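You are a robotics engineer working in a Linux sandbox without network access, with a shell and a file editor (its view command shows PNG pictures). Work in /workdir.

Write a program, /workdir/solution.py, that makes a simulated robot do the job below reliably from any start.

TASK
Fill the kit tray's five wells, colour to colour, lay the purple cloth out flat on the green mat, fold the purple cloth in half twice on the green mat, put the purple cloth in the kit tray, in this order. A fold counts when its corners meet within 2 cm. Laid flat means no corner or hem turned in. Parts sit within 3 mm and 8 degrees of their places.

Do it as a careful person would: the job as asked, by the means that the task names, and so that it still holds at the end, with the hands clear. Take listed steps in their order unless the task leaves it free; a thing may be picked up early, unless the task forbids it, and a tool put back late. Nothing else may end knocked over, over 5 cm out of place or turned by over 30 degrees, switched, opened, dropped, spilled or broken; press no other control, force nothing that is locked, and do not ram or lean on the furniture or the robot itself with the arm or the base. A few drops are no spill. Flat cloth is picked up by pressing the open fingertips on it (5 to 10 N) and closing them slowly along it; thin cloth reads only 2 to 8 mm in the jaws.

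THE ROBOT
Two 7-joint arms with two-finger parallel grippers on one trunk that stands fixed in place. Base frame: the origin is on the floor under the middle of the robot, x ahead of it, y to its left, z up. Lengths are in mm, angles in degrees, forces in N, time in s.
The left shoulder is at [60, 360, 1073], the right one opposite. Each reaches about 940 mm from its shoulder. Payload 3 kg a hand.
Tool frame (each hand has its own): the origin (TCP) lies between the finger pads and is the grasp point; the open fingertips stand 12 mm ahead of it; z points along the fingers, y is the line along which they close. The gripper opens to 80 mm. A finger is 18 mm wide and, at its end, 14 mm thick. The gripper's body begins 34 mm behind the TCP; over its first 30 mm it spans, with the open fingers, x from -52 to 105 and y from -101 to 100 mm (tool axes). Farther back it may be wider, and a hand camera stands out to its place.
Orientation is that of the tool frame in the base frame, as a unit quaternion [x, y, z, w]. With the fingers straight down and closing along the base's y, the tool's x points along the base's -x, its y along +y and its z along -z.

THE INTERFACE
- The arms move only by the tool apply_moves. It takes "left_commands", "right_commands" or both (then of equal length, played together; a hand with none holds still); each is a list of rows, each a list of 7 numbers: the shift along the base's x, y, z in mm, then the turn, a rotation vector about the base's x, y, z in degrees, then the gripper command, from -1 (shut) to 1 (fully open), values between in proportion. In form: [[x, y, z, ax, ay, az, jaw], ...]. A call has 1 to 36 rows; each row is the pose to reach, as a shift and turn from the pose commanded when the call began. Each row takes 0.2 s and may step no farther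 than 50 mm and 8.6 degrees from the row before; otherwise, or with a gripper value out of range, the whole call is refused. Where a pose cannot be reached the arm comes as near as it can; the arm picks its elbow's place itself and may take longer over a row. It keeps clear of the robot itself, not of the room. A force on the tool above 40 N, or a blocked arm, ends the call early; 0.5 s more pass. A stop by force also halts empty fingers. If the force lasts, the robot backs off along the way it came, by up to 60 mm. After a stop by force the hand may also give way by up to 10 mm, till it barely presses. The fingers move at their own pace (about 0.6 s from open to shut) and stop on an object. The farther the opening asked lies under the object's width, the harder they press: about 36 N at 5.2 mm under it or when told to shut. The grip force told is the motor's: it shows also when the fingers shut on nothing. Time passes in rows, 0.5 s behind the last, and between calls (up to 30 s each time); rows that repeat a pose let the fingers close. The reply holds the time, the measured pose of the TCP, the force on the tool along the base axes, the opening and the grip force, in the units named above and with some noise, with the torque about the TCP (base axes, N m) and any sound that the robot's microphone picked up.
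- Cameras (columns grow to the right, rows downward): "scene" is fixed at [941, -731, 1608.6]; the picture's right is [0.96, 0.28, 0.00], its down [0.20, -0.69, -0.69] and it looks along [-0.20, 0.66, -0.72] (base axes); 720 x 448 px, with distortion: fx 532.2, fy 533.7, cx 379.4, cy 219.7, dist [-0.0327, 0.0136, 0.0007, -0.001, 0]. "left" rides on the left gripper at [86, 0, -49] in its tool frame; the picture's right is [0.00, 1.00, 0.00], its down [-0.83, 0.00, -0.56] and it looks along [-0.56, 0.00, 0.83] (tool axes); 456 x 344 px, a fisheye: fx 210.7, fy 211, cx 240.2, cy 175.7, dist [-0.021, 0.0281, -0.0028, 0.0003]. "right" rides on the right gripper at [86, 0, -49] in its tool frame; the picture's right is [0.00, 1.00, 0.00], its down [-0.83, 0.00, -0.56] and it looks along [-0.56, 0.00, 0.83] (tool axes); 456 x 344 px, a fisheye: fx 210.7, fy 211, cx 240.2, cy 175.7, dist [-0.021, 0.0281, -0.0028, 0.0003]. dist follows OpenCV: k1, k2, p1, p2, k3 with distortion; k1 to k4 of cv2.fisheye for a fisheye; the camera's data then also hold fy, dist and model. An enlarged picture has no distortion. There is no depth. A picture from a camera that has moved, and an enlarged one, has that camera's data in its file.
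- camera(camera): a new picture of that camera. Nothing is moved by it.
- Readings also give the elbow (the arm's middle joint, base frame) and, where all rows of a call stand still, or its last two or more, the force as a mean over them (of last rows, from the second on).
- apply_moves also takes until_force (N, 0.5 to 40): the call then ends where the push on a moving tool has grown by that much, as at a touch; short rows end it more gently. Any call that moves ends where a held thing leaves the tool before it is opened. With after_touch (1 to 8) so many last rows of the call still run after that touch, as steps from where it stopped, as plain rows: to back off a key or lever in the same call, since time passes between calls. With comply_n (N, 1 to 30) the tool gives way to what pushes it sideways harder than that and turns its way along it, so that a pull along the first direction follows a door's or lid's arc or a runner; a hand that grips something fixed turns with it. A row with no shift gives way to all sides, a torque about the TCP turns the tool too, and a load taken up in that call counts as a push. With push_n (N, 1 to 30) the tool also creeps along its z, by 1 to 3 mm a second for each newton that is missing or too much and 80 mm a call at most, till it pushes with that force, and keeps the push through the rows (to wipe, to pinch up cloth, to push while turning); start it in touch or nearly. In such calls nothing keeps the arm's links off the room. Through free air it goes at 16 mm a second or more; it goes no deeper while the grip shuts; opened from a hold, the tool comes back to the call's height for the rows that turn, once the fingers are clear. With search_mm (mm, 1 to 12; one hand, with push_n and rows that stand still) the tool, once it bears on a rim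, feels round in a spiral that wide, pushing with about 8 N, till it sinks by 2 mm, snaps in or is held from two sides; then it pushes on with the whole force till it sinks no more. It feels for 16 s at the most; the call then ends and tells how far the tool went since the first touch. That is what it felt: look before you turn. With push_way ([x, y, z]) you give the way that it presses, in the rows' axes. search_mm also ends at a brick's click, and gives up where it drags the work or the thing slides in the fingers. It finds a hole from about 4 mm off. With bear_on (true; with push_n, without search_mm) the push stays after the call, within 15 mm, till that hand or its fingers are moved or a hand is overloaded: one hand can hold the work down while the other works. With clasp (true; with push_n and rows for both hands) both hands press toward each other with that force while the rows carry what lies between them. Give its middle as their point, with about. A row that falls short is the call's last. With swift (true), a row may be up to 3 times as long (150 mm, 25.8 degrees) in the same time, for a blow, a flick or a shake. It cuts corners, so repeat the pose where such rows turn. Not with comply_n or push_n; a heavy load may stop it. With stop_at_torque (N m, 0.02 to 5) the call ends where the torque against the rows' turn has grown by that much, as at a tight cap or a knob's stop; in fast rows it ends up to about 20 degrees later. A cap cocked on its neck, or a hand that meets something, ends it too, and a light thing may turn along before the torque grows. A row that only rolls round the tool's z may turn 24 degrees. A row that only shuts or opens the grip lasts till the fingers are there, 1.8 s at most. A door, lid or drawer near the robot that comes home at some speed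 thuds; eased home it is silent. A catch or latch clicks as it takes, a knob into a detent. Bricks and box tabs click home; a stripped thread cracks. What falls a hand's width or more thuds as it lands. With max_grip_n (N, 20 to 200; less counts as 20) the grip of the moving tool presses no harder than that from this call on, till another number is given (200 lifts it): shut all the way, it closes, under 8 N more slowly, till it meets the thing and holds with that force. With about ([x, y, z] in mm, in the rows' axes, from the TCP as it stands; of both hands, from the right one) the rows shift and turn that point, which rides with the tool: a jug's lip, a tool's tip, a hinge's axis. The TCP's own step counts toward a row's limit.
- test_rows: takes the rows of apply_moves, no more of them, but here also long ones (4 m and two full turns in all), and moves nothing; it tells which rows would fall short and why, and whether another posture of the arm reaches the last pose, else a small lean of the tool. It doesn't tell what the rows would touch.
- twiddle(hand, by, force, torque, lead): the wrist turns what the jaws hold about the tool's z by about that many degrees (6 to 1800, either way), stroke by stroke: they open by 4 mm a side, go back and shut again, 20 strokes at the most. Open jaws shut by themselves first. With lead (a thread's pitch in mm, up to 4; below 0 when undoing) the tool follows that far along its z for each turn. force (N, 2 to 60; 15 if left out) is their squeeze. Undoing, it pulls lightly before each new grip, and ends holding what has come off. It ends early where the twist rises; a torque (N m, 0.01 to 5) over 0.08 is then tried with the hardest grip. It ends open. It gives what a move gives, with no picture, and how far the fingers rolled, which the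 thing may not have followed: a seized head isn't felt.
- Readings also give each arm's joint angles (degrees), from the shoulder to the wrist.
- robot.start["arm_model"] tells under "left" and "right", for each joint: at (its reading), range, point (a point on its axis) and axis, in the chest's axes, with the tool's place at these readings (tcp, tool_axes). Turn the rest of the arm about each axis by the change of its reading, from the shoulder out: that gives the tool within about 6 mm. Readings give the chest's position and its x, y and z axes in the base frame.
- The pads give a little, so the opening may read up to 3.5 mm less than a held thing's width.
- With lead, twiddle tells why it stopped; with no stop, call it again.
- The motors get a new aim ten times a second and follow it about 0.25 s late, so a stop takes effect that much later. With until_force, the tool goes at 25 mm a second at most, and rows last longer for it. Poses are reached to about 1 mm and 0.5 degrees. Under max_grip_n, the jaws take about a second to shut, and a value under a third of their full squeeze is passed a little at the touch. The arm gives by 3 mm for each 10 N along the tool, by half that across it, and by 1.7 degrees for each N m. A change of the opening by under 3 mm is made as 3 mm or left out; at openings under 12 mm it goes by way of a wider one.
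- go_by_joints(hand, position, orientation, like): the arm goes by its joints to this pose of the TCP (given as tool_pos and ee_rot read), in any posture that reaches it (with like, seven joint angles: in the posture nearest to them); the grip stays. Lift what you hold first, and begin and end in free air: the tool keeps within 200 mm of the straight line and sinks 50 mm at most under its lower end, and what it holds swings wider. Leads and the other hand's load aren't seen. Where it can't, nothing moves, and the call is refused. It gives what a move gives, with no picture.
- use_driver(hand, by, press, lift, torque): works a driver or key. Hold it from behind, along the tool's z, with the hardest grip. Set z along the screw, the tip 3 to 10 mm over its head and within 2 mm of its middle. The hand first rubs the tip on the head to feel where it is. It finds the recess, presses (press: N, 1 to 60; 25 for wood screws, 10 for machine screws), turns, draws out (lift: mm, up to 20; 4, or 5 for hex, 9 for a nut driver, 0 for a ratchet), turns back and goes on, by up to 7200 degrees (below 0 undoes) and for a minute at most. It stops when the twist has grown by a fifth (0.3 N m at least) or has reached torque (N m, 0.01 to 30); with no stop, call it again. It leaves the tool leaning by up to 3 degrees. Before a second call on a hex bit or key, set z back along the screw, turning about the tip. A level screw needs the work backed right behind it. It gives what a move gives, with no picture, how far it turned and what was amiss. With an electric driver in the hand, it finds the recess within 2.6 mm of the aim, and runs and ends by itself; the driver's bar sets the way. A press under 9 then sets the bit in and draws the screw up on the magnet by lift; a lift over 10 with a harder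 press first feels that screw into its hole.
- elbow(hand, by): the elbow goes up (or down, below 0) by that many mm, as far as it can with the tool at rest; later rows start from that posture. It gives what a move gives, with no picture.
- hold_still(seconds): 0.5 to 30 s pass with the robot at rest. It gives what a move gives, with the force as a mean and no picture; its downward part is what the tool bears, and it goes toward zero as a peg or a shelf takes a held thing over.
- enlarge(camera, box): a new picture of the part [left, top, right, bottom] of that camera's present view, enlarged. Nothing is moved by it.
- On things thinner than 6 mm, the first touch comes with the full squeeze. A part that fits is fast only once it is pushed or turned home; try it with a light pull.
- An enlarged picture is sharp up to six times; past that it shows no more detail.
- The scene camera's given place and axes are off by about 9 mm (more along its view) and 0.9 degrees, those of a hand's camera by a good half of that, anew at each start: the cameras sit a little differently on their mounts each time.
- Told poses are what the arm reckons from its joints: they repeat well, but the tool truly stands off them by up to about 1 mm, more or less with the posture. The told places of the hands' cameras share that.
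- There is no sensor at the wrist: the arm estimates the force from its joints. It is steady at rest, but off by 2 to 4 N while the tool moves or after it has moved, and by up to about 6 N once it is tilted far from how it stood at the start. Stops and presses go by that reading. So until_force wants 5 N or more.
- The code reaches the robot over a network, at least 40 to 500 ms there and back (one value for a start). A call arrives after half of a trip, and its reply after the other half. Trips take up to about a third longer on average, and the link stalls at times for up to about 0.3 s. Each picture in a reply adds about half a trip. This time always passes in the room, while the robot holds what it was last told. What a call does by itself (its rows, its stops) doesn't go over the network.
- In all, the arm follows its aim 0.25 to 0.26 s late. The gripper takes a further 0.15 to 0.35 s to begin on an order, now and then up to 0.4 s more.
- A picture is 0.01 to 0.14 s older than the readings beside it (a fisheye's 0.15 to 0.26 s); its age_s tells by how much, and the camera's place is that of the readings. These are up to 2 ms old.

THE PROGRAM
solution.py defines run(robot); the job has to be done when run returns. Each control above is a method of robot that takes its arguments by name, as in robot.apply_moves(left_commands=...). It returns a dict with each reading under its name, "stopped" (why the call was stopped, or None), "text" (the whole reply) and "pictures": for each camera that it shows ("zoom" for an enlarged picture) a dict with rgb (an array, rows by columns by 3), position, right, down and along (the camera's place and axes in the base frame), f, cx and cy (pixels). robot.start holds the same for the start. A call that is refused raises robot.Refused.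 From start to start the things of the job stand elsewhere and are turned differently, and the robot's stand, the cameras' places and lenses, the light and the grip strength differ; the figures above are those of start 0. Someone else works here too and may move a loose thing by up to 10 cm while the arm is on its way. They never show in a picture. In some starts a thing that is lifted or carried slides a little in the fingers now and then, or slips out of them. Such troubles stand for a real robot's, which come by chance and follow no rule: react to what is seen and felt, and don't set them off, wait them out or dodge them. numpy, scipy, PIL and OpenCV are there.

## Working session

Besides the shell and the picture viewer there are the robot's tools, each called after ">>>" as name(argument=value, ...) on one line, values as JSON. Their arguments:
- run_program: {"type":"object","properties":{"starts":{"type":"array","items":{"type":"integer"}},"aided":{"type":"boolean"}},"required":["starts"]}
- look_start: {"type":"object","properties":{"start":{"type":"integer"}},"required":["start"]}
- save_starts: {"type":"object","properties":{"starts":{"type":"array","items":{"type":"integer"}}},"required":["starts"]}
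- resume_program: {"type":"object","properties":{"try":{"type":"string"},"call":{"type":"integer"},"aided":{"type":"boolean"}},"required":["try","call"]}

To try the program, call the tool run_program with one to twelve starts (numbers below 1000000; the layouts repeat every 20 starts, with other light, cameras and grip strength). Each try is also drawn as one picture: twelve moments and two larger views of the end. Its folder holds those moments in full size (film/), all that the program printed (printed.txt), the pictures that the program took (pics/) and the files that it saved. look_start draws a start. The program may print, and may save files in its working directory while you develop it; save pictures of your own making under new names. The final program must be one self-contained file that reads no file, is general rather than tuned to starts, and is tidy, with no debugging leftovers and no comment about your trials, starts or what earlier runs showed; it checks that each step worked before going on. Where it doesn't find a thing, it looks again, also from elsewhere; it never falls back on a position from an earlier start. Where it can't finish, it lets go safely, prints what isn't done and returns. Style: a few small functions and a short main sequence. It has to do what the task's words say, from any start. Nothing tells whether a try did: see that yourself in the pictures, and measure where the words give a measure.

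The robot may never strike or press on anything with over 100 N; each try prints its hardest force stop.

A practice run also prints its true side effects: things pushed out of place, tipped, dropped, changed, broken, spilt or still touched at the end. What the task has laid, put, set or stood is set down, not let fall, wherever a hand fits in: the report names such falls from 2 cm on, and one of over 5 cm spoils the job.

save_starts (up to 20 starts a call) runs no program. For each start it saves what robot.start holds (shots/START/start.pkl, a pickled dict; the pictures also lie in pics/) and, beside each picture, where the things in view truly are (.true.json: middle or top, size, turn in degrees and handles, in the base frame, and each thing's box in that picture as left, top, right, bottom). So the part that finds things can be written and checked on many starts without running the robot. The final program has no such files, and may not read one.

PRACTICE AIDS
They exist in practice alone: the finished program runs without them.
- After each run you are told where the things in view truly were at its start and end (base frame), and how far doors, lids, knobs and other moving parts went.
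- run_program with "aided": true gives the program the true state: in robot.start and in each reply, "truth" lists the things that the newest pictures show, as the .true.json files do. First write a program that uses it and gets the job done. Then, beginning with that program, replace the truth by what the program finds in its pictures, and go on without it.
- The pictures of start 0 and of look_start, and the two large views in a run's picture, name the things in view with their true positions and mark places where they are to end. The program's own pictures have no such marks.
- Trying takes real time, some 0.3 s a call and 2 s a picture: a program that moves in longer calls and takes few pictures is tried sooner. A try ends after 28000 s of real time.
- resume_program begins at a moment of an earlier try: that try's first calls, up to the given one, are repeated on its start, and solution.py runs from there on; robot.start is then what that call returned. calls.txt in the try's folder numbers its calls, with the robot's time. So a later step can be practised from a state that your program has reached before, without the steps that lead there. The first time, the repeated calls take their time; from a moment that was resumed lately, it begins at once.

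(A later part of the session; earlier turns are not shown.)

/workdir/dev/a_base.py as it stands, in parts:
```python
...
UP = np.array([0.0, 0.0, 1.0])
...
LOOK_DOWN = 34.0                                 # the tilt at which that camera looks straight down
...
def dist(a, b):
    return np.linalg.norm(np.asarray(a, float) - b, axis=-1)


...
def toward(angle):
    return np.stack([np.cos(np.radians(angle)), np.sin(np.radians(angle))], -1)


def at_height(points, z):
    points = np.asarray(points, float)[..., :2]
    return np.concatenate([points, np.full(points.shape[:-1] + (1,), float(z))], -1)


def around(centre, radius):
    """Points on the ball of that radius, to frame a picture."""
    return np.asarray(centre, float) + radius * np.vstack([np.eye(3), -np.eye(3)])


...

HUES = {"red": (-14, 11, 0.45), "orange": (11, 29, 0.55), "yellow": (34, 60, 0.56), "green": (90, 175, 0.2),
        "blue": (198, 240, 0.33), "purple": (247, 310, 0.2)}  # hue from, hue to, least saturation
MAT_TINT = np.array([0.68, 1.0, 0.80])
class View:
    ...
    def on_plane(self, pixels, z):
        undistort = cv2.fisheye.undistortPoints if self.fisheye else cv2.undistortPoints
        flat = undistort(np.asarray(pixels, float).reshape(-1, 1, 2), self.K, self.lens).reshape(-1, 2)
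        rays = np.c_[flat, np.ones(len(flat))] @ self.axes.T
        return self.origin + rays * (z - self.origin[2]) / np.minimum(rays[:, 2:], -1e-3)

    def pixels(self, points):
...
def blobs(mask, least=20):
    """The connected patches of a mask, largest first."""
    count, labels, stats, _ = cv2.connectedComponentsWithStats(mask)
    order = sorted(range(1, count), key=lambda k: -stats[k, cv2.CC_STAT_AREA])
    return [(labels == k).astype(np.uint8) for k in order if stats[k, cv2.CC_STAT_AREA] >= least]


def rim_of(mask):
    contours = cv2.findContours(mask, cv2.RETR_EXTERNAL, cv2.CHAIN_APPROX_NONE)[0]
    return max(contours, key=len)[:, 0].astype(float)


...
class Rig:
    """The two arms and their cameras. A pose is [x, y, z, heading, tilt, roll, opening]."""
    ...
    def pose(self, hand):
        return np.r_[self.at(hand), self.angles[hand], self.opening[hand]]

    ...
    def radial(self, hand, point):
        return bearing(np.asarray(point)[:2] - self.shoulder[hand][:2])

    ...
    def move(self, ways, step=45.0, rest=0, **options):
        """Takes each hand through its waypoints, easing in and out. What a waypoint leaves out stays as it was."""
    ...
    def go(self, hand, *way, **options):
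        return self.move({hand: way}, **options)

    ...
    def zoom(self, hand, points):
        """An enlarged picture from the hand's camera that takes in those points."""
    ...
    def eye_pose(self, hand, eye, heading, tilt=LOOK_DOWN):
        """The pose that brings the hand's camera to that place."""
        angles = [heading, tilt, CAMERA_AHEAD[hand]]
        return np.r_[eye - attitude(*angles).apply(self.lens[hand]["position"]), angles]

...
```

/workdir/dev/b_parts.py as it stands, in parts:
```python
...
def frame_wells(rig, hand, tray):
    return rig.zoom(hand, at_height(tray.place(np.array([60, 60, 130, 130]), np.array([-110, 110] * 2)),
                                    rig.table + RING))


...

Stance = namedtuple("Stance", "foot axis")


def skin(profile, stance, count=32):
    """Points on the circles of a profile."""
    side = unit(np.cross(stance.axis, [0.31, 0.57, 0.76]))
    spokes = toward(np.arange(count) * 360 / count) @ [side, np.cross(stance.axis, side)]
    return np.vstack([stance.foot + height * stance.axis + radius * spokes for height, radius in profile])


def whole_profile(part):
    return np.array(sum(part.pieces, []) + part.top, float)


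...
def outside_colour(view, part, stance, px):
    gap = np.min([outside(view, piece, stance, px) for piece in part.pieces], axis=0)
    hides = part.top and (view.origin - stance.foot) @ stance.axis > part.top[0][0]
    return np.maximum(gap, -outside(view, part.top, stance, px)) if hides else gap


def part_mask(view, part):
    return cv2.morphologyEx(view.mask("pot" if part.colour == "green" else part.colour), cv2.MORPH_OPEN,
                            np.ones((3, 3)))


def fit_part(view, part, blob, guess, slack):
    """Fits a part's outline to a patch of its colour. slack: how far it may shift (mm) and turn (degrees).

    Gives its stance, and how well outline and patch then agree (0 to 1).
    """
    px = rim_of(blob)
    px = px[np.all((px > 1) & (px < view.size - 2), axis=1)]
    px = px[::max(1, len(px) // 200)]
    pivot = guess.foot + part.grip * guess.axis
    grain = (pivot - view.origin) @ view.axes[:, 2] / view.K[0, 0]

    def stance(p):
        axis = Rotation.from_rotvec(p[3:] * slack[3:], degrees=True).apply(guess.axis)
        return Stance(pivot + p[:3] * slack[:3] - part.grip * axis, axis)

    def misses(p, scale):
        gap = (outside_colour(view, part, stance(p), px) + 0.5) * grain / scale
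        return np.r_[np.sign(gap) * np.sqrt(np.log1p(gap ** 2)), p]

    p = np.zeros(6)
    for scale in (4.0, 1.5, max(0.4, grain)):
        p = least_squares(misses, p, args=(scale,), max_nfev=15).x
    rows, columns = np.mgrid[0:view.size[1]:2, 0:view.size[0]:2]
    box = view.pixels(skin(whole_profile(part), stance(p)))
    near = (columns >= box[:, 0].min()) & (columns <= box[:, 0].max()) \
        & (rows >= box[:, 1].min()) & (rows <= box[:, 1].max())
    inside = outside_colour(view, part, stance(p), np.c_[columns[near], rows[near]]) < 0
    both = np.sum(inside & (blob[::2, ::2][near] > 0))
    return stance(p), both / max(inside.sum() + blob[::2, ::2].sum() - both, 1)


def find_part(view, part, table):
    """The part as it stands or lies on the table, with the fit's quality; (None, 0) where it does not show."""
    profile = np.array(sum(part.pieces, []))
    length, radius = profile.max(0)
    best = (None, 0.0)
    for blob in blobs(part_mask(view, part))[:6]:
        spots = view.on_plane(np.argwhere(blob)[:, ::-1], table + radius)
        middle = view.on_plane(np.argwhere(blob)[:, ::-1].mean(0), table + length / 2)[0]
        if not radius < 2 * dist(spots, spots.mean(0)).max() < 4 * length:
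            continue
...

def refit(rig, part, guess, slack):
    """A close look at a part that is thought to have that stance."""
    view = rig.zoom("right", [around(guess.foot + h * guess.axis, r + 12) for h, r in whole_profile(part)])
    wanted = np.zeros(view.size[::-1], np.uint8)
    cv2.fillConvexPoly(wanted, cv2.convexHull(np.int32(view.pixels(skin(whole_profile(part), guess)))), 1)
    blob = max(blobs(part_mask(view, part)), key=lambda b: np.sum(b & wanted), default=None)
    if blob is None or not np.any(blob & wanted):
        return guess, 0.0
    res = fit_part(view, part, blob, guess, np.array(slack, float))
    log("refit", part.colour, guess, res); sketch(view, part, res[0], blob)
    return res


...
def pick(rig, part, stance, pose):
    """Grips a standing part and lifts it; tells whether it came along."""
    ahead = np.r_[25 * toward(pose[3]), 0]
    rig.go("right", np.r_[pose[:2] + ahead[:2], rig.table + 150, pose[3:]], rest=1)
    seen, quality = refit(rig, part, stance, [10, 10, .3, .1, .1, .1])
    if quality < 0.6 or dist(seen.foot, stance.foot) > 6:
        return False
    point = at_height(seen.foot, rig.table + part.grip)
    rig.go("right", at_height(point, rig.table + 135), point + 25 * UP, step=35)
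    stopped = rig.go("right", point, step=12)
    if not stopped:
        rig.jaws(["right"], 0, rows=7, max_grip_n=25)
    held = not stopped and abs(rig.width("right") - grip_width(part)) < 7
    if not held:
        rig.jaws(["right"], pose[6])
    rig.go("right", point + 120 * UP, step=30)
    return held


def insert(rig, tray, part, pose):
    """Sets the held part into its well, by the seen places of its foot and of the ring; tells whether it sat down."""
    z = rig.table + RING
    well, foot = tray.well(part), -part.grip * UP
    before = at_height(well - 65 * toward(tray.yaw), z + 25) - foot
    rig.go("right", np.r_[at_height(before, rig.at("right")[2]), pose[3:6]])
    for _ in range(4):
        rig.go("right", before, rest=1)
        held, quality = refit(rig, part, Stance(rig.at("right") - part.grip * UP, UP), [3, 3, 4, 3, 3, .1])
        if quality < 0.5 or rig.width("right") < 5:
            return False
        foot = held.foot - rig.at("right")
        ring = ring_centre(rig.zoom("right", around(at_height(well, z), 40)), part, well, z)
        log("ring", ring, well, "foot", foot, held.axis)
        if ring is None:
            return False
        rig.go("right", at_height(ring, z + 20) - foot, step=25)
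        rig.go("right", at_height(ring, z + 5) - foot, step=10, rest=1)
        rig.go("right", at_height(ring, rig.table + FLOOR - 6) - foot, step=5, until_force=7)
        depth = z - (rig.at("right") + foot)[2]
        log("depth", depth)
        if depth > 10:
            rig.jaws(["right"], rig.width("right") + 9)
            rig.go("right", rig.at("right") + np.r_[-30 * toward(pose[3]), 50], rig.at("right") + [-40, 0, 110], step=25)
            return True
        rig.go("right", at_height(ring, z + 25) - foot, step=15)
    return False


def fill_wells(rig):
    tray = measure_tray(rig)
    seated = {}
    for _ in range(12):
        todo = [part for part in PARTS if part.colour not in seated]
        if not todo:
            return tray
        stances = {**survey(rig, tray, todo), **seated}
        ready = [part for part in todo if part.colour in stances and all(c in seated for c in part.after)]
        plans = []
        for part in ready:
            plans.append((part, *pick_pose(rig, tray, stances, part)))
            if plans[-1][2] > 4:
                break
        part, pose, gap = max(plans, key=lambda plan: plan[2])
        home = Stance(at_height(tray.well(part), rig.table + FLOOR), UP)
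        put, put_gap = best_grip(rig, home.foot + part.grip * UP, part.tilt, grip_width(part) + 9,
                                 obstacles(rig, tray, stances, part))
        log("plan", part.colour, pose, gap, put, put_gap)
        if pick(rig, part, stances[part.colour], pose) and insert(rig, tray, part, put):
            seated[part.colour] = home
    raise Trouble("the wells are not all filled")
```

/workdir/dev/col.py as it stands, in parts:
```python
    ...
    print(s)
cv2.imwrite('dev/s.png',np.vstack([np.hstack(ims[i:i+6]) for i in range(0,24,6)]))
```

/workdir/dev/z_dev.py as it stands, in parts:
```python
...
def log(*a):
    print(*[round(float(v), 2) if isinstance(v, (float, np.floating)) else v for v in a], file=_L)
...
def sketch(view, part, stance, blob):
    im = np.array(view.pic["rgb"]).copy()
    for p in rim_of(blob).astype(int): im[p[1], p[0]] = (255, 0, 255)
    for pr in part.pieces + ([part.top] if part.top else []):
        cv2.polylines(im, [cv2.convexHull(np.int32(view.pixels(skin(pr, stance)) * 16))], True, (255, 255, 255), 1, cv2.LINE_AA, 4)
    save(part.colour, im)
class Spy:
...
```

```bash
cd /workdir; grep -h "calib" runs/006*/log.txt; grep -v "^#.*apply_moves\|saved" runs/006_start0/log.txt | sed 's/Stance//g; s/array//g; s/np.float64//g' | cut -c1-200| head -36; cat > dev/dsheet.py <<'E'
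import sys,glob,cv2,numpy as np,os
run,cols,h=sys.argv[1],int(sys.argv[2]),int(sys.argv[3])
fs=sorted(glob.glob(f'runs/{run}*/d[0-9]*.jpg'))
if len(sys.argv)>4:
    s=sys.argv[4]
    if ':' in s: a,b=map(int,s.split(':')); fs=[f for f in fs if a<=int(os.path.basename(f)[1:4])<=b]
    elif s[0].isdigit(): fs=[f for f in fs if int(os.path.basename(f)[1:4]) in map(int,s.split(','))]
    else: fs=[f for f in fs if any(k in os.path.basename(f) for k in s.split(','))]
ims=[]
for f in fs:
    im=cv2.imread(f); k=h/max(im.shape[:2]); im=cv2.resize(im,None,fx=k,fy=k,interpolation=cv2.INTER_AREA)
    im=(255*(im/255.)**0.8).astype(np.uint8)
    c=np.zeros((h,h,3),np.uint8); c[:min(h,im.shape[0]),:min(h,im.shape[1])]=im[:h,:h]
    cv2.putText(c,f.split('start')[1].split('/')[0]+' '+os.path.basename(f)[:-4],(3,12),0,0.42,(0,255,255),1); ims.append(c)
while len(ims)%cols: ims.append(np.zeros_like(ims[0]))
cv2.imwrite('dev/s.png',np.vstack([np.hstack(ims[i:i+cols]) for i in range(0,len(ims),cols)]))
print(len(fs))
E
python3 dev/dsheet.py 006_start0 4 300 1:8
```

```text
calib right [  -1.24    4.34   -9.82   -0.35   -0.02   -0.07  741.4   776.15 -109.89    0.28] 0.31 4
calib right [   3.77   -0.59   -4.91   -0.33   -0.12   -0.19  740.87  776.02 -110.6     0.01] 0.11 4
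calib right [   1.63    3.13    0.32   -0.14   -0.13    0.21  740.32  776.   -111.08    0.02] 0.18 4
calib right [   2.25    2.14   -3.      0.31   -0.08    0.39  740.71  775.78 -109.22   -0.13] 0.36 4
calib right [  -1.24    4.34   -9.82   -0.35   -0.02   -0.07  741.4   776.15 -109.89    0.28] 0.31 4
survey green (foot=([613.12, -20.35, 759.55]), axis=([-0.73,  0.68, -0.  ])) 0.73
survey orange (foot=([ 662.  , -310.84,  741.32]), axis=([-0., -0.,  1.])) 0.96
survey blue (foot=([498.81, -48.09, 756.54]), axis=([ 0.92, -0.39, -0.  ])) 0.19
survey red (foot=([ 604.39, -132.85,  741.37]), axis=([ 0., -0.,  1.])) 0.55
survey yellow (foot=([ 565.84, -242.58,  741.44]), axis=([-0., -0.,  1.])) 0.89
survey blue (foot=([570.17, -77.49, 740.96]), axis=([-0., -0.,  1.])) 0.8
survey red (foot=([585.59, -97.7 , 749.09]), axis=([ 0.53, -0.85,  0.  ])) 0.72
plan green [ 613.12  -20.35  799.55  -63.45   36.   -180.     53.  ] 13.83 [ 871.97 -123.43  785.4    16.24   36.   -180.     46.  ] 14.97
refit green (foot=([613.12, -20.35, 759.55]), axis=([-0.73,  0.68, -0.  ])) ((foot=([612.62, -18.51, 759.53]), axis=([-0.73,  0.68, -0.  ])), (0.6955091974103381))
refit green (foot=([ 806.5, -122.7,  786.8]), axis=([0., 0., 1.])) ((foot=([ 792.41, -127.32,  782.18]), axis=([-0.02, -0.01,  1.  ])), (0.9739590996027659))
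ring [ 872.55 -124.2 ] [ 871.97 -123.43] foot [-14.09  -4.62 -44.62] [-0.02 -0.01  1.  ]
depth 21.12
survey orange (foot=([ 661.85, -310.81,  741.31]), axis=([-0.,  0.,  1.])) 0.89
survey blue (foot=([571.4 , -81.16, 741.07]), axis=([0., 0., 1.])) 0.9
survey red (foot=([ 606.97, -132.86,  741.38]), axis=([ 0., -0.,  1.])) 0.42
survey yellow (foot=([ 565.67, -242.63,  741.45]), axis=([-0., -0.,  1.])) 0.91
survey red (foot=([586.05, -97.46, 749.09]), axis=([ 0.5 , -0.87,  0.  ])) 0.72
plan orange [ 661.85 -310.81  787.31   59.66   40.   -180.     54.09] 12.69 [ 871.54  -34.43  791.4    11.86   40.   -180.     47.09] 9.39
refit orange (foot=([ 661.85, -310.81,  741.31]), axis=([-0.,  0.,  1.])) ((foot=([ 662.25, -311.76,  742.04]), axis=([ 0., -0.,  1.])), (0.9651191969887076))
refit orange (foot=([805.9, -35.7, 787.5]), axis=([0., 0., 1.])) ((foot=([807.14, -35.17, 787.77]), axis=([-0.01, -0.02,  1.  ])), (0.9539533474704635))
ring [872.12 -34.81] [871.54 -34.43] foot [  1.24   0.53 -45.73] [-0.01 -0.02  1.  ]
depth 16.13
survey blue (foot=([571.92, -81.66, 741.06]), axis=([0., 0., 1.])) 0.89
survey red (foot=([ 604.97, -133.29,  741.37]), axis=([ 0., -0.,  1.])) 0.52
survey yellow (foot=([ 565.17, -243.31,  741.41]), axis=([-0., -0.,  1.])) 0.88
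survey red (foot=([586.64, -98.33, 749.11]), axis=([ 0.52, -0.85, -0.  ])) 0.75
plan blue [ 571.92  -81.66  806.06   28.53   36.   -180.     46.2 ] 27.55 [ 871.76  -80.43  810.4    49.     36.   -180.     39.2 ] 12.58
refit blue (foot=([571.92, -81.66, 741.06]), axis=([0., 0., 1.])) ((foot=([574.38, -81.6 , 740.12]), axis=([0., 0., 1.])), (0.9034680367552613))
refit blue (foot=([806.4, -80.7, 787.9]), axis=([0., 0., 1.])) ((foot=([806.92, -81.88, 784.91]), axis=([0., 0., 1.])), (0.978786973409023))
ring [872.77 -80.95] [871.76 -80.43] foot [  0.52  -1.18 -67.99] [0. 0. 1.]
depth 18.39
survey red (foot=([ 606.17, -133.01,  741.38]), axis=([-0., -0.,  1.])) 0.47
survey yellow (foot=([ 565.75, -242.79,  741.43]), axis=([-0., -0.,  1.])) 0.91
survey red (foot=([588.43, -98.12, 749.08]), axis=([ 0.33, -0.94,  0.  ])) 0.72
#81 right hand would fall short: row 1, 2 (row 1: joint 2, 7 at its end (1 is at the shoulder); short by 42.0 mm and 11.0 degrees; another posture of the arm reaches the last pose)
8
```

View /workdir/dev/s.png

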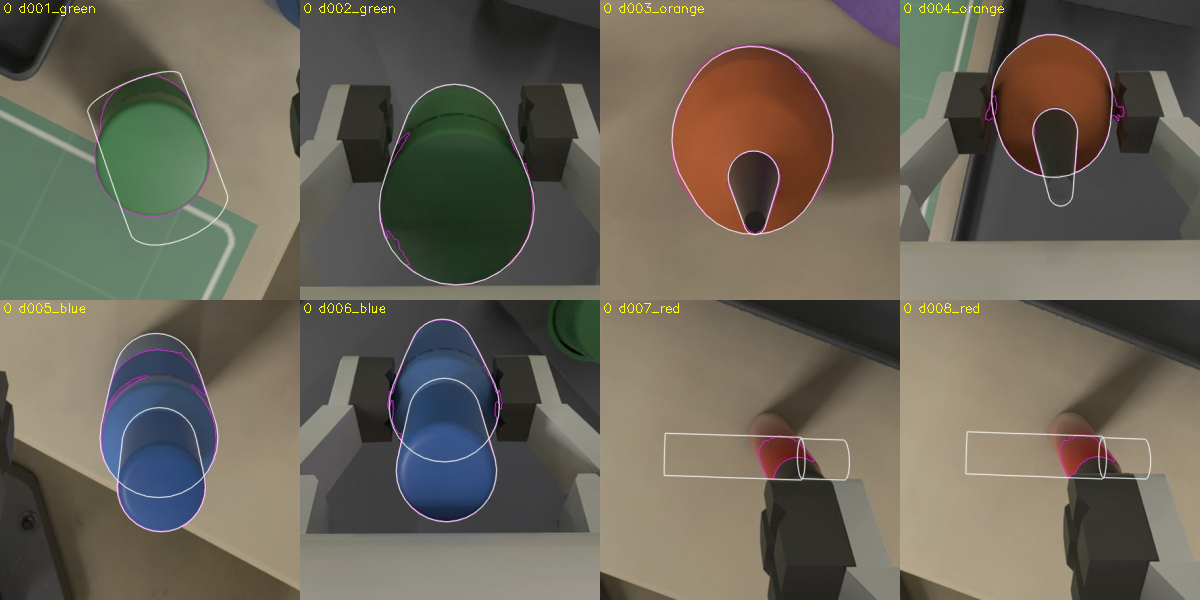

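```bash
cd /workdir; python3 - <<'E'
import re
s=open('dev/b_parts.py').read()
a=s.index('def fit_part'); b=s.index('def refit')
s=s[:a]+'''def fit_part(view, part, blob, guess, slack):
    """Fits a part's outline to a patch of its colour. slack: how far it may shift (mm) and turn (degrees)."""
    px, slack = rim_of(blob), np.array(slack, float)
    px = px[np.all((px > 1) & (px < view.size - 2), axis=1)]
    px = px[::max(1, len(px) // 200)]
    pivot = guess.foot + part.grip * guess.axis
    grain = (pivot - view.origin) @ view.axes[:, 2] / view.K[0, 0]

    def stance(p):
        axis = Rotation.from_rotvec(p[3:] * slack[3:], degrees=True).apply(guess.axis)
        return Stance(pivot + p[:3] * slack[:3] - part.grip * axis, axis)

    def misses(p, scale):
        gap = (outside_colour(view, part, stance(p), px) + 0.5) * grain / scale
        # Gloss and fingers eat into the patch, so a rim inside the outline counts for less.
        return np.r_[np.where(gap > 0, 1, -0.5) * np.sqrt(np.log1p(gap ** 2)), p]

    p = np.zeros(6)
    for scale in (4.0, 1.5, max(0.4, grain)):
        p = least_squares(misses, p, args=(scale,), max_nfev=15).x
    return stance(p)


def agreement(view, part, patches, stance):
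    """How well one of the patches fills the outline of a part with that stance, from 0 to 1."""
    box = view.pixels(skin(whole_profile(part), stance))
    low, high = np.clip([box.min(0), box.max(0) + 1], 0, view.size).astype(int)
    px = np.mgrid[low[0]:high[0], low[1]:high[1]].reshape(2, -1).T
    px = px[outside_colour(view, part, stance, px) < 0.5]
    shared = [int(patch[px[:, 1], px[:, 0]].sum()) for patch in patches]
    return max([both / (len(px) + int(patch.sum()) - both) for both, patch in zip(shared, patches)], default=0)


def likely_stances(view, part, patches, table):
    """How the part could stand or lie on the table to give one of these patches."""
    length, radius = np.max(sum(part.pieces, []), axis=0)
    for patch in patches:
        px = np.argwhere(patch)[:, ::-1]
        spots = view.on_plane(px, table + radius)
        if radius < 2 * dist(spots, spots.mean(0)).max() < 4 * length:
            foot = at_height(view.on_plane(px.mean(0), table + 0.6 * length)[0], table)
            yield fit_part(view, part, patch, Stance(foot, UP), STANDING)
            axis = np.linalg.svd(spots - spots.mean(0), full_matrices=False)[2][0]
            for way in (axis, -axis):
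                yield fit_part(view, part, patch, Stance(spots.mean(0) - way * length / 2, way), LYING)


def survey(rig, parts):
    """Where the loose parts are: a stance counts once it fits the pictures from two places."""
    seen, guesses, found = {p.colour: [] for p in parts}, {p.colour: [] for p in parts}, {}
    for eye, target in (([790, -110], [610, -160]), ([730, -330], [610, -170]), ([700, 60], [620, -120]),
                        ([600, -200], [770, -160]), ([620, 0], [770, -100]), ([560, -420], [720, -400]),
                        ([700, -560], [720, -380]), ([600, 60], [720, 120])):
        eye, target = np.r_[eye, rig.table + 270], np.r_[target, rig.table]
        heading = rig.radial("right", eye)
        lean = np.degrees(np.arctan2((target - eye)[:2] @ toward(heading), 270))
        rig.go("right", rig.eye_pose("right", eye, heading, np.clip(LOOK_DOWN + lean + 12, 8, 55)), rest=1)
        view = rig.zoom("right", [around(target + [0, y, 0], 100) for y in (-130, 0, 130)])
        for part in (part for part in parts if part.colour not in found):
            patches = blobs(part_mask(view, part))[:5]
            seen[part.colour].append((view, patches))
            guesses[part.colour] += likely_stances(view, part, patches, rig.table)
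            scores = [sorted([0] + [agreement(v, part, ps, guess) for v, ps in seen[part.colour]])[-2:]
                      for guess in guesses[part.colour]]
            best = max(zip(scores, guesses[part.colour]), key=lambda pair: np.prod(pair[0]), default=None)
            if len(seen[part.colour]) > 1: log("survey", part.colour, best)
            if best and best[0][0] > 0.45 and best[0][1] > 0.6:
                found[part.colour] = best[1]
        if len(found) == len(parts):
            break
    return found


'''+s[b:]
s=s.replace('''    res = fit_part(view, part, blob, guess, np.array(slack, float))
    log("refit", part.colour, guess, res); sketch(view, part, res[0], blob)
    return res
''','''    stance = fit_part(view, part, blob, guess, slack)
    log("refit", part.colour, stance.foot - guess.foot, stance.axis, agreement(view, part, [blob], stance)); sketch(view, part, stance, blob)
    return stance, agreement(view, part, [blob], stance)
''')
s=s.replace('''Stance = namedtuple("Stance", "foot axis")
''','''Stance = namedtuple("Stance", "foot axis")
STANDING, LYING, HELD = (20, 20, 0.2, 0.1, 0.1, 0.1), (20, 20, 0.2, 0.1, 0.1, 30), (3, 3, 4, 3, 3, 0.1)
''')
s=s.replace('[10, 10, .3, .1, .1, .1]','STANDING').replace('[3, 3, 4, 3, 3, .1]','HELD').replace('survey(rig, tray, todo)','survey(rig, todo)')
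s=s.replace('quality < 0.6 or dist','quality < 0.4 or dist')
s=s.replace('''    ahead = np.r_[25 * toward(pose[3]), 0]
    rig.go("right", np.r_[pose[:2] + ahead[:2], rig.table + 150, pose[3:]], rest=1)''','''    rig.go("right", np.r_[pose[:2] + 35 * toward(pose[3]), rig.table + 150, pose[3:6], 80], rest=1)''')
s=s.replace('''rig.go("right", at_height(point, rig.table + 135), point''','''rig.go("right", np.r_[at_height(point, rig.table + 135), pose[3:]], point''')
open('dev/b_parts.py','w').write(s)
s=open('dev/a_base.py').read()
s=s.replace('"red": (-14, 11, 0.45), "orange": (11, 29, 0.55)','"red": (-14, 13, 0.38), "orange": (11, 29, 0.55)').replace('(198, 240, 0.33)','(198, 240, 0.27)')
open('dev/a_base.py','w').write(s)
E
cat > dev/m_parts.py <<'E'
def run(robot):
    rig = Rig(Spy(robot))
    rig.move({"right": [[590,-200,1030,10,34,-180,80]], "left": [[500,380,1060,0,34,180,80]]})
    try: tray = fill_wells(rig)
    except Trouble as e: print(e); return
    rig.go("right", [700,-130,930,15,50,-180], rest=1)
    frame_wells(rig, "right", tray)
    rig.go("right", [650,-250,1000,10,34,-180,80], rest=1)
E
cat dev/a_base.py dev/b_parts.py dev/z_dev.py dev/m_parts.py > solution.py
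```

```text
(no output)
```

>>> run_program(starts=[0,16,18])

```text
start 0: the program crashed; ended at 80 s after 53 calls; force stops 0; side effects: none; picture: runs/007_start0/film.png
truly, at the start (base frame, mm): air bulb middle [661.0, -312.0, 784.0], turned -93.0 degrees; pocket spray middle [574.0, -82.0, 790.0], turned -85.0 degrees; gel pot middle [602.0, -9.0, 763.0], turned -107.0 degrees; key brush middle [567.0, -243.0, 781.0], turned -90.0 degrees; lens pen middle [606.0, -135.0, 773.0], turned -105.0 degrees; purple cloth middle [796.0, -354.0, 760.0], its own corners [[742.0, -428.0, 742.0], [810.0, -381.0, 741.0], [921.0, -359.0, 741.0], [690.0, -273.0, 741.0]], 31% lying open; green mat top [885.0, 360.0, 740.0], turned -90.0 degrees; kit tray top [745.0, -110.0, 744.0], turned -90.0 degrees; kit tray middle [776.0, -110.0, 753.0], turned -90.0 degrees; portable drive middle [660.0, -510.0, 748.0], turned -86.0 degrees
truly, at the end (base frame, mm): air bulb middle [661.0, -312.0, 784.0], turned -93.0 degrees; pocket spray middle [574.0, -82.0, 790.0], turned -85.0 degrees; gel pot middle [872.0, -125.0, 767.0], turned -28.0 degrees; key brush middle [567.0, -243.0, 781.0], turned -90.0 degrees; lens pen middle [606.0, -135.0, 773.0], turned -105.0 degrees; purple cloth middle [796.0, -354.0, 760.0], its own corners [[742.0, -428.0, 742.0], [810.0, -381.0, 741.0], [921.0, -359.0, 741.0], [690.0, -273.0, 741.0]], 31% lying open; green mat top [885.0, 360.0, 740.0], turned -90.0 degrees; kit tray top [745.0, -110.0, 744.0], turned -90.0 degrees; kit tray middle [776.0, -110.0, 753.0], turned -90.0 degrees; portable drive middle [660.0, -510.0, 748.0], turned -86.0 degrees; usb hub middle [800.0, -510.0, 749.0], turned -95.0 degrees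; flat mailing box left side middle [740.0, -601.0, 741.0], turned to 0.0 degrees (shut 90.0, open 0.0); flat mailing box left back ear middle [834.0, -601.0, 741.0], turned to 0.0 degrees (shut 90.0, open 0.0); blue t-shirt middle [804.0, 554.0, 786.0], its own corners (two of the hem, then the upper outer ends) [[902.0, 510.0, 742.0], [870.0, 529.0, 741.0], [901.0, 593.0, 770.0], [900.0, 579.0, 744.0]], the middle of its top edge [745.0, 575.0, 819.0], 12% lying open
truly, parts that move: flat mailing box left back ear turns from 90 (shut) to 0 (open) degrees: 0 at the start, 0 to 0 on the way, 0 at the end; flat mailing box left front ear turns from 90 (shut) to 0 (open) degrees: -0 at the start, -0 to -0 on the way, -0 at the end; flat mailing box left side turns from 90 (shut) to 0 (open) degrees: 0 at the start, 0 to 0 on the way, 0 at the end; flat mailing box left lid wing turns from 90 (shut) to 0 (open) degrees: 0 at the start, 0 to 0 on the way, 0 at the end; flat mailing box front wall turns from 90 (shut) to 0 (open) degrees: -0 at the start, -0 to -0 on the way, -0 at the end
Traceback (most recent call last):
  File "solution.py", line 656, in run
    try: tray = fill_wells(rig)
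                ~~~~~~~~~~^^^^^
  File "solution.py", line 603, in fill_wells
    stances = {**survey(rig, todo), **seated}
                 ~~~~~~^^^^^^^^^^^
  File "solution.py", line 470, in survey
    rig.go("right", rig.eye_pose("right", eye, heading, np.clip(LOOK_DOWN + lean + 12, 8, 55)), rest=1)
    ~~~~~~^^^^^^^^^^^^^^^^^^^^^^^^^^^^^^^^^^^^^^^^^^^^^^^^^^^^^^^^^^^^^^^^^^^^^^^^^^^^^^^^^^^^^^^^^^^^^
  File "solution.py", line 212, in go
    return self.move({hand: way}, **options)
           ~~~~~~~~~^^^^^^^^^^^^^^^^^^^^^^^^
  File "solution.py", line 208, in move
    return self.play({h: np.array([np.interp(times, clock, column) for column in points.T]).T
           ~~~~~~~~~^^^^^^^^^^^^^^^^^^^^^^^^^^^^^^^^^^^^^^^^^^^^^^^^^^^^^^^^^^^^^^^^^^^^^^^^^
  File "solution.py", line 185, in play
    self.reading = self.robot.apply_moves(**commands, **options)
                   ~~~~~~~~~~~~~~~~~~~~~~^^^^^^^^^^^^^^^^^^^^^^^
  File "solution.py", line 638, in call
    t = time.time(); r = getattr(s.r, name)(**kw); s.n += 1
                         ~~~~~~~~~~~~~~~~~~^^^^^^
Refused: row 1 steps farther than a row can; nothing moved

start 16: the program ran to its end; ended at 484 s after 303 calls; force stops 4, the hardest at 66 N; side effects: kit bulb on the floor; kit spray on the floor; picture: runs/007_start16/film.png
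truly, at the start (base frame, mm): air bulb middle [671.0, -316.0, 784.0], turned -86.0 degrees; pocket spray middle [566.0, -100.0, 790.0], turned -84.0 degrees; gel pot middle [599.0, 0.0, 763.0], turned -67.0 degrees; key brush middle [586.0, -217.0, 781.0], turned -84.0 degrees; lens pen middle [613.0, -56.0, 773.0], turned -98.0 degrees; purple cloth middle [796.0, -354.0, 760.0], its own corners [[742.0, -428.0, 742.0], [810.0, -381.0, 741.0], [921.0, -359.0, 741.0], [690.0, -273.0, 741.0]], 31% lying open; green mat top [885.0, 360.0, 740.0], turned -90.0 degrees; kit tray top [745.0, -110.0, 744.0], turned -90.0 degrees; portable drive middle [660.0, -510.0, 748.0], turned -86.0 degrees; flat mailing box left front ear middle [643.0, -601.0, 741.0], turned to -0.0 degrees (shut 90.0, open 0.0); flat mailing box left side middle [740.0, -601.0, 741.0], turned to 0.0 degrees (shut 90.0, open 0.0); usb hub middle [800.0, -510.0, 749.0], turned -95.0 degrees; flat mailing box inner wall middle [594.0, -725.0, 741.0], turned to 0.0 degrees (shut 90.0, open 0.0); flat mailing box wall top middle [620.0, -725.0, 741.0], turned to -0.0 degrees (shut 90.0, open 0.0); flat mailing box front wall middle [646.0, -725.0, 741.0], turned to -0.0 degrees (shut 90.0, open 0.0)
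truly, at the end (base frame, mm): air bulb middle [416.0, -351.0, 44.0], turned -175.0 degrees; pocket spray middle [430.0, -1011.0, 15.0], turned 104.0 degrees; gel pot middle [871.0, -123.0, 767.0], turned 2.0 degrees; key brush middle [586.0, -217.0, 781.0], turned -84.0 degrees; lens pen middle [626.0, -103.0, 748.0], turned 162.0 degrees; purple cloth middle [796.0, -354.0, 760.0], its own corners [[742.0, -428.0, 742.0], [810.0, -381.0, 741.0], [921.0, -359.0, 741.0], [690.0, -273.0, 741.0]], 31% lying open; green mat top [885.0, 360.0, 740.0], turned -90.0 degrees; kit tray top [743.0, -111.0, 744.0], turned -89.0 degrees; kit tray middle [774.0, -110.0, 753.0], turned -89.0 degrees; portable drive middle [660.0, -510.0, 748.0], turned -86.0 degrees; blue t-shirt middle [804.0, 554.0, 786.0], its own corners (two of the hem, then the upper outer ends) [[902.0, 510.0, 742.0], [870.0, 529.0, 741.0], [901.0, 593.0, 770.0], [900.0, 579.0, 744.0]], the middle of its top edge [745.0, 575.0, 819.0], 12% lying open
truly, parts that move: flat mailing box left front ear turns from 90 (shut) to 0 (open) degrees: -0 at the start, -0 to -0 on the way, -0 at the end; flat mailing box left side turns from 90 (shut) to 0 (open) degrees: 0 at the start, 0 to 0 on the way, 0 at the end; flat mailing box inner wall turns from 90 (shut) to 0 (open) degrees: 0 at the start, 0 to 0 on the way, 0 at the end; flat mailing box wall top turns from 90 (shut) to 0 (open) degrees: -0 at the start, -0 to -0 on the way, -0 at the end; flat mailing box front wall turns from 90 (shut) to 0 (open) degrees: -0 at the start, -0 to -0 on the way, -0 at the end; flat mailing box left back ear turns from 90 (shut) to 0 (open) degrees: 0 at the start, 0 to 0 on the way, 0 at the end; flat mailing box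 left lid wing turns from 90 (shut) to 0 (open) degrees: 0 at the start, 0 to 0 on the way, 0 at the end
the wells are not all filled

start 18: the program crashed; ended at 198 s after 146 calls; force stops 0; side effects: kit pen is still touched; picture: runs/007_start18/film.png
truly, at the start (base frame, mm): air bulb middle [630.0, -333.0, 784.0], turned -60.0 degrees; pocket spray middle [602.0, -93.0, 790.0], turned -92.0 degrees; gel pot middle [586.0, -1.0, 763.0], turned -92.0 degrees; key brush middle [602.0, -198.0, 781.0], turned -60.0 degrees; lens pen middle [561.0, -94.0, 773.0], turned -77.0 degrees; purple cloth middle [796.0, -354.0, 760.0], its own corners [[742.0, -428.0, 742.0], [810.0, -380.0, 741.0], [921.0, -359.0, 741.0], [690.0, -272.0, 741.0]], 31% lying open; green mat top [885.0, 360.0, 740.0], turned -90.0 degrees; kit tray top [745.0, -110.0, 744.0], turned -90.0 degrees; portable drive middle [660.0, -510.0, 748.0], turned -86.0 degrees; usb hub middle [800.0, -510.0, 749.0], turned -95.0 degrees; flat mailing box left front ear middle [644.0, -601.0, 741.0], turned to -0.0 degrees (shut 90.0, open 0.0); kit tray middle [776.0, -110.0, 753.0], turned -90.0 degrees; flat mailing box left side middle [740.0, -601.0, 741.0], turned to 0.0 degrees (shut 90.0, open 0.0)
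truly, at the end (base frame, mm): air bulb middle [870.0, -35.0, 788.0], turned -56.0 degrees; pocket spray middle [871.0, -83.0, 794.0], turned -5.0 degrees; gel pot middle [872.0, -124.0, 767.0], turned -45.0 degrees; key brush middle [602.0, -198.0, 781.0], turned -60.0 degrees; lens pen middle [597.0, 59.0, 893.0], turned -44.0 degrees; purple cloth middle [796.0, -354.0, 760.0], its own corners [[742.0, -428.0, 742.0], [810.0, -380.0, 741.0], [921.0, -359.0, 741.0], [690.0, -272.0, 741.0]], 31% lying open; green mat top [885.0, 360.0, 740.0], turned -90.0 degrees; kit tray top [744.0, -110.0, 744.0], turned -90.0 degrees; kit tray middle [775.0, -110.0, 753.0], turned -90.0 degrees; blue t-shirt middle [804.0, 554.0, 786.0], its own corners (two of the hem, then the upper outer ends) [[902.0, 511.0, 742.0], [870.0, 530.0, 741.0], [900.0, 594.0, 770.0], [900.0, 579.0, 744.0]], the middle of its top edge [745.0, 576.0, 819.0], 12% lying open
truly, parts that move: flat mailing box left front ear turns from 90 (shut) to 0 (open) degrees: -0 at the start, -0 to -0 on the way, -0 at the end; flat mailing box left side turns from 90 (shut) to 0 (open) degrees: 0 at the start, 0 to 0 on the way, 0 at the end; flat mailing box left back ear turns from 90 (shut) to 0 (open) degrees: 0 at the start, 0 to 0 on the way, 0 at the end; flat mailing box left lid wing turns from 90 (shut) to 0 (open) degrees: 0 at the start, 0 to 0 on the way, 0 at the end; flat mailing box front wall turns from 90 (shut) to 0 (open) degrees: -0 at the start, -0 to -0 on the way, -0 at the end; flat mailing box wall top turns from 90 (shut) to 0 (open) degrees: -0 at the start, -0 to -0 on the way, -0 at the end; flat mailing box inner wall turns from 90 (shut) to 0 (open) degrees: 0 at the start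, 0 to 0 on the way, 0 at the end
Traceback (most recent call last):
  File "solution.py", line 656, in run
    try: tray = fill_wells(rig)
                ~~~~~~~~~~^^^^^
  File "solution.py", line 610, in fill_wells
    part, pose, gap = max(plans, key=lambda plan: plan[2])
                      ~~~^^^^^^^^^^^^^^^^^^^^^^^^^^^^^^^^^
ValueError: max() iterable argument is empty
```

```bash
cd /workdir; sh(){ grep -v "saved" $1 | sed 's/Stance//g; s/array//g; s/np.float64//g; s/apply_moves//' | cut -c1-230; }; sh runs/007_start0/log.txt | tail -7; echo; sh runs/007_start16/log.txt | sed -n 28,60p; echo;  sh runs/007_start18/log.txt | grep -A22 "plan red" | head -24
```

```text
refit orange [ 0.33 -0.36  0.48] [-0. -0.  1.] 0.98
#46 t=72.1 (1s)   r:[671.7, -276.4, 891.0] F[3.3, 0.9, -0.6] w74.5 g0.0  {'right hand out of reach, approached as far as the arm can': 'row 1 (row 1: joint 5, 6 at its end (1 is at the shoulder); short by 7.0 mm and 2.0 degrees)'}
#47 t=73.6 (2s)   r:[670.3, -277.0, 885.5] F[2.8, 0.2, -1.2] w54.5 g0.1  {'right hand out of reach, approached as far as the arm can': 'row 2 (row 2: joint 5, 6 at its end (1 is at the shoulder); short by 6.0 mm and 2.0 degrees)'}
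#48 t=75.5 (2s)  {'max_grip_n': 25} r:[667.6, -275.5, 884.4] F[1.8, 0.2, 0.2] w12.5 g0.2  {'right hand out of reach, approached as far as the arm can': 'row 5 (row 5: joint 5, 6 at its end (1 is at the shoulder); short by 3.0 mm a
#49 t=76.9 (1s)   r:[665.5, -274.8, 882.9] F[1.7, 0.3, 0.6] w53.4 g0.1  
#50 t=77.6 (1s)   r:[664.0, -277.2, 885.2] F[2.1, 0.0, 0.6] w53.4 g0.0  {'right hand out of reach, approached as far as the arm can': 'row 1 (row 1: joint 5, 6 at its end (1 is at the shoulder); short by 19.0 mm and 2.0 degrees)'}
#51 t=79.2 (2s)   r:[678.8, -234.6, 902.5] F[1.4, 1.1, -0.5] w53.4 g0.0  {'right hand out of reach, approached as far as the arm can': 'row 5 (row 5: joint 5, 6 at its end (1 is at the shoulder); short by 17.0 mm and 5.0 degrees)'

#31 t=51.3 (2s)  {'max_grip_n': 25} r:[599.0, -1.5, 780.0] F[0.4, 2.1, 1.6] w35.6 g22.3  
#32 t=53.3 (3s)   r:[599.0, -1.8, 900.4] F[3.1, 1.1, -1.1] w35.6 g22.8  
#33 t=56.1 (6s)   r:[806.7, -124.9, 900.4] F[0.7, 1.9, -0.4] w35.6 g22.8  
#34 t=57.2 (2s)   r:[806.6, -125.7, 826.2] F[1.7, 1.8, 2.1] w35.6 g22.4  
refit green [-1.68 -1.65 -1.86] [ 0.01 -0.    1.  ] 0.98
ring [ 871.34 -125.22] [ 871.55 -125.38] foot [ -1.68  -1.65 -41.86] [ 0.01 -0.    1.  ]
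#37 t=59.1 (4s)   r:[873.3, -123.1, 822.8] F[1.2, 2.2, 0.5] w35.6 g22.5  
#38 t=60.3 (3s)   r:[872.7, -123.4, 807.8] F[1.9, 2.3, 1.7] w35.6 g22.8  
#39 t=62.5 (3s)  {'until_force': 7} r:[873.4, -123.8, 783.8] F[-0.2, 1.8, 6.3] w35.6 g22.7  
depth 19.23
#40 t=64.3 (2s)   r:[872.7, -123.7, 779.8] F[2.4, 1.1, 0.4] w44.8 g0.0  
#41 t=66.3 (3s)   r:[832.8, -124.3, 890.6] F[1.4, 2.5, -0.4] w44.8 g0.1  
#42 t=68.3 (2s)   r:[719.4, -134.8, 945.0] F[1.4, 2.4, 0.0] w44.8 g0.1  
#44 t=72.1 (3s)   r:[670.8, -333.6, 931.3] F[0.5, 2.7, -0.2] w44.8 g0.1  
survey orange ([0.9134275618374559, 0.951993141877411], (foot=([ 670.27, -317.55,  740.24]), axis=([-0., -0.,  1.])))
survey blue ([0.20607142857142857, 0.903257328990228], (foot=([565.09, -99.66, 740.12]), axis=([ 0., -0.,  1.])))
survey red ([0.5167224080267558, 0.6565934065934066], (foot=([611.23, -56.34, 740.16]), axis=([ 0., -0.,  1.])))
survey yellow ([0.72, 0.8907363420427553], (foot=([ 584.78, -218.14,  740.19]), axis=([-0., -0.,  1.])))
#46 t=76.6 (4s)   r:[641.5, 21.1, 941.2] F[0.2, -0.2, -0.4] w44.8 g0.0  
survey blue ([0.5784940261183662, 0.903257328990228], (foot=([565.09, -99.66, 740.12]), axis=([ 0., -0.,  1.])))
plan orange [ 670.27 -317.55  786.24   23.99   40.   -180.     54.09] 12.77 [ 871.71  -36.38  790.16   11.75   40.   -180.     47.09] 9.35
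#50 t=80.0 (3s)   r:[701.6, -304.0, 889.9] F[0.4, 3.4, -0.6] w78.8 g0.1  
refit orange [1.03 0.89 0.52] [-0. -0.  1.] 0.97
#52 t=81.8 (1s)   r:[671.6, -316.9, 811.6] F[1.9, 2.3, 2.1] w54.8 g0.0  
#53 t=83.4 (1s)   r:[670.6, -316.4, 785.5] F[1.2, 2.7, 1.8] w54.8 g0.0  
#54 t=85.4 (2s)  {'max_grip_n': 25} r:[670.8, -316.5, 786.0] F[1.7, 1.7, 0.3] w39.8 g23.9  
#55 t=87.4 (3s)   r:[671.6, -317.1, 906.1] F[1.2, 2.1, -1.2] w39.8 g24.3  
#56 t=89.7 (3s)   r:[806.1, -36.1, 905.6] F[0.9, 1.5, 0.7] w39.8 g24.2  
#57 t=90.9 (2s)   r:[806.9, -36.1, 833.0] F[1.9, 2.8, 1.2] w39.8 g23.5  
refit orange [ 2.72 -2.01 13.4 ] [0.02 0.01 1.  ] 0.76
ring [871.53 -36.47] [871.71 -36.38] foot [  2.72  -2.01 -32.6 ] [0.02 0.01 1.  ]
#60 t=92.9 (2s)   r:[868.9, -34.0, 813.7] F[1.0, 1.5, 0.1] w39.8 g23.7  
#61 t=94.1 (2s)   r:[869.3, -34.7, 798.5] F[1.6, 1.9, 1.6] w39.8 g23.5  

plan red [ 560.6   -90.39  787.52    3.31   30.   -180.     31.4 ] 15.37 [ 871.57 -194.55  791.53   36.52   30.   -180.     24.4 ] 9.58
#96 t=135.6 (3s)   r:[594.4, -88.0, 891.3] F[-0.1, -1.8, 0.4] w78.0 g0.0  
refit red [ 0.79 -2.29  0.03] [ 0. -0.  1.] 0.66
#98 t=137.3 (2s)   r:[561.5, -92.5, 812.8] F[0.5, 0.6, -0.3] w31.6 g0.0  
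#99 t=138.8 (2s)   r:[561.7, -93.1, 787.3] F[-0.1, -0.6, -1.4] w31.6 g0.0  
#100 t=140.8 (2s)  {'max_grip_n': 25} r:[561.6, -93.1, 787.3] F[-0.8, -1.3, -1.8] w15.2 g27.4  
#101 t=142.7 (3s)   r:[562.1, -92.3, 907.3] F[-0.2, 0.2, -0.7] w15.2 g26.6  
#102 t=144.9 (4s)   r:[805.5, -194.5, 907.3] F[0.4, -1.5, -1.3] w15.2 g27.2  
#103 t=146.1 (3s)   r:[807.1, -194.2, 834.1] F[-0.1, -0.5, 1.2] w15.2 g26.5  
refit red [2.06 2.2  8.92] [0.01 0.01 1.  ] 0.9
ring [ 871.63 -194.43] [ 871.57 -194.55] foot [  2.06   2.2  -37.08] [0.01 0.01 1.  ]
#106 t=147.9 (3s)   r:[869.9, -197.0, 818.8] F[-1.4, -0.2, -0.4] w15.2 g27.4  
#107 t=149.1 (2s)   r:[869.8, -196.8, 809.3] F[-0.7, 0.0, 6.7] w15.2 g27.1  
#108 t=150.4 (3s)  {'until_force': 7} r:[870.0, -196.8, 809.3] F[-0.5, -0.5, 0.5] w15.2 g26.9 stopped in row 4 (right hand): the force on the tool changed by as much as was asked; the  {'stopped in row 4 (right hand)': "the force 
depth -9.69
#109 t=151.3 (2s)   r:[869.4, -195.9, 823.6] F[0.6, -0.1, -0.7] w15.2 g27.0  
#110 t=152.5 (2s)   r:[806.7, -194.5, 834.4] F[0.2, -0.3, -0.6] w15.2 g27.1  
refit red [1.3  1.78 8.71] [0.02 0.02 1.  ] 0.9
ring [ 871.59 -194.44] [ 871.57 -194.55] foot [  1.3    1.78 -37.29] [0.02 0.02 1.  ]
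#113 t=154.5 (3s)   r:[869.7, -196.5, 818.7] F[-0.1, -0.4, -0.8] w15.2 g26.4  
#114 t=155.6 (2s)   r:[870.7, -196.2, 804.6] F[0.4, -0.1, -0.4] w15.2 g26.5  
#115 t=157.6 (3s)  {'until_force': 7} r:[870.8, -195.7, 791.3] F[-0.5, 0.4, 0.3] w15.2 g27.4 stopped in row 7 (right hand): the force on the tool changed by as much as was asked; the  {'stopped in row 7 (right hand)': "the force o
depth 8.52
```

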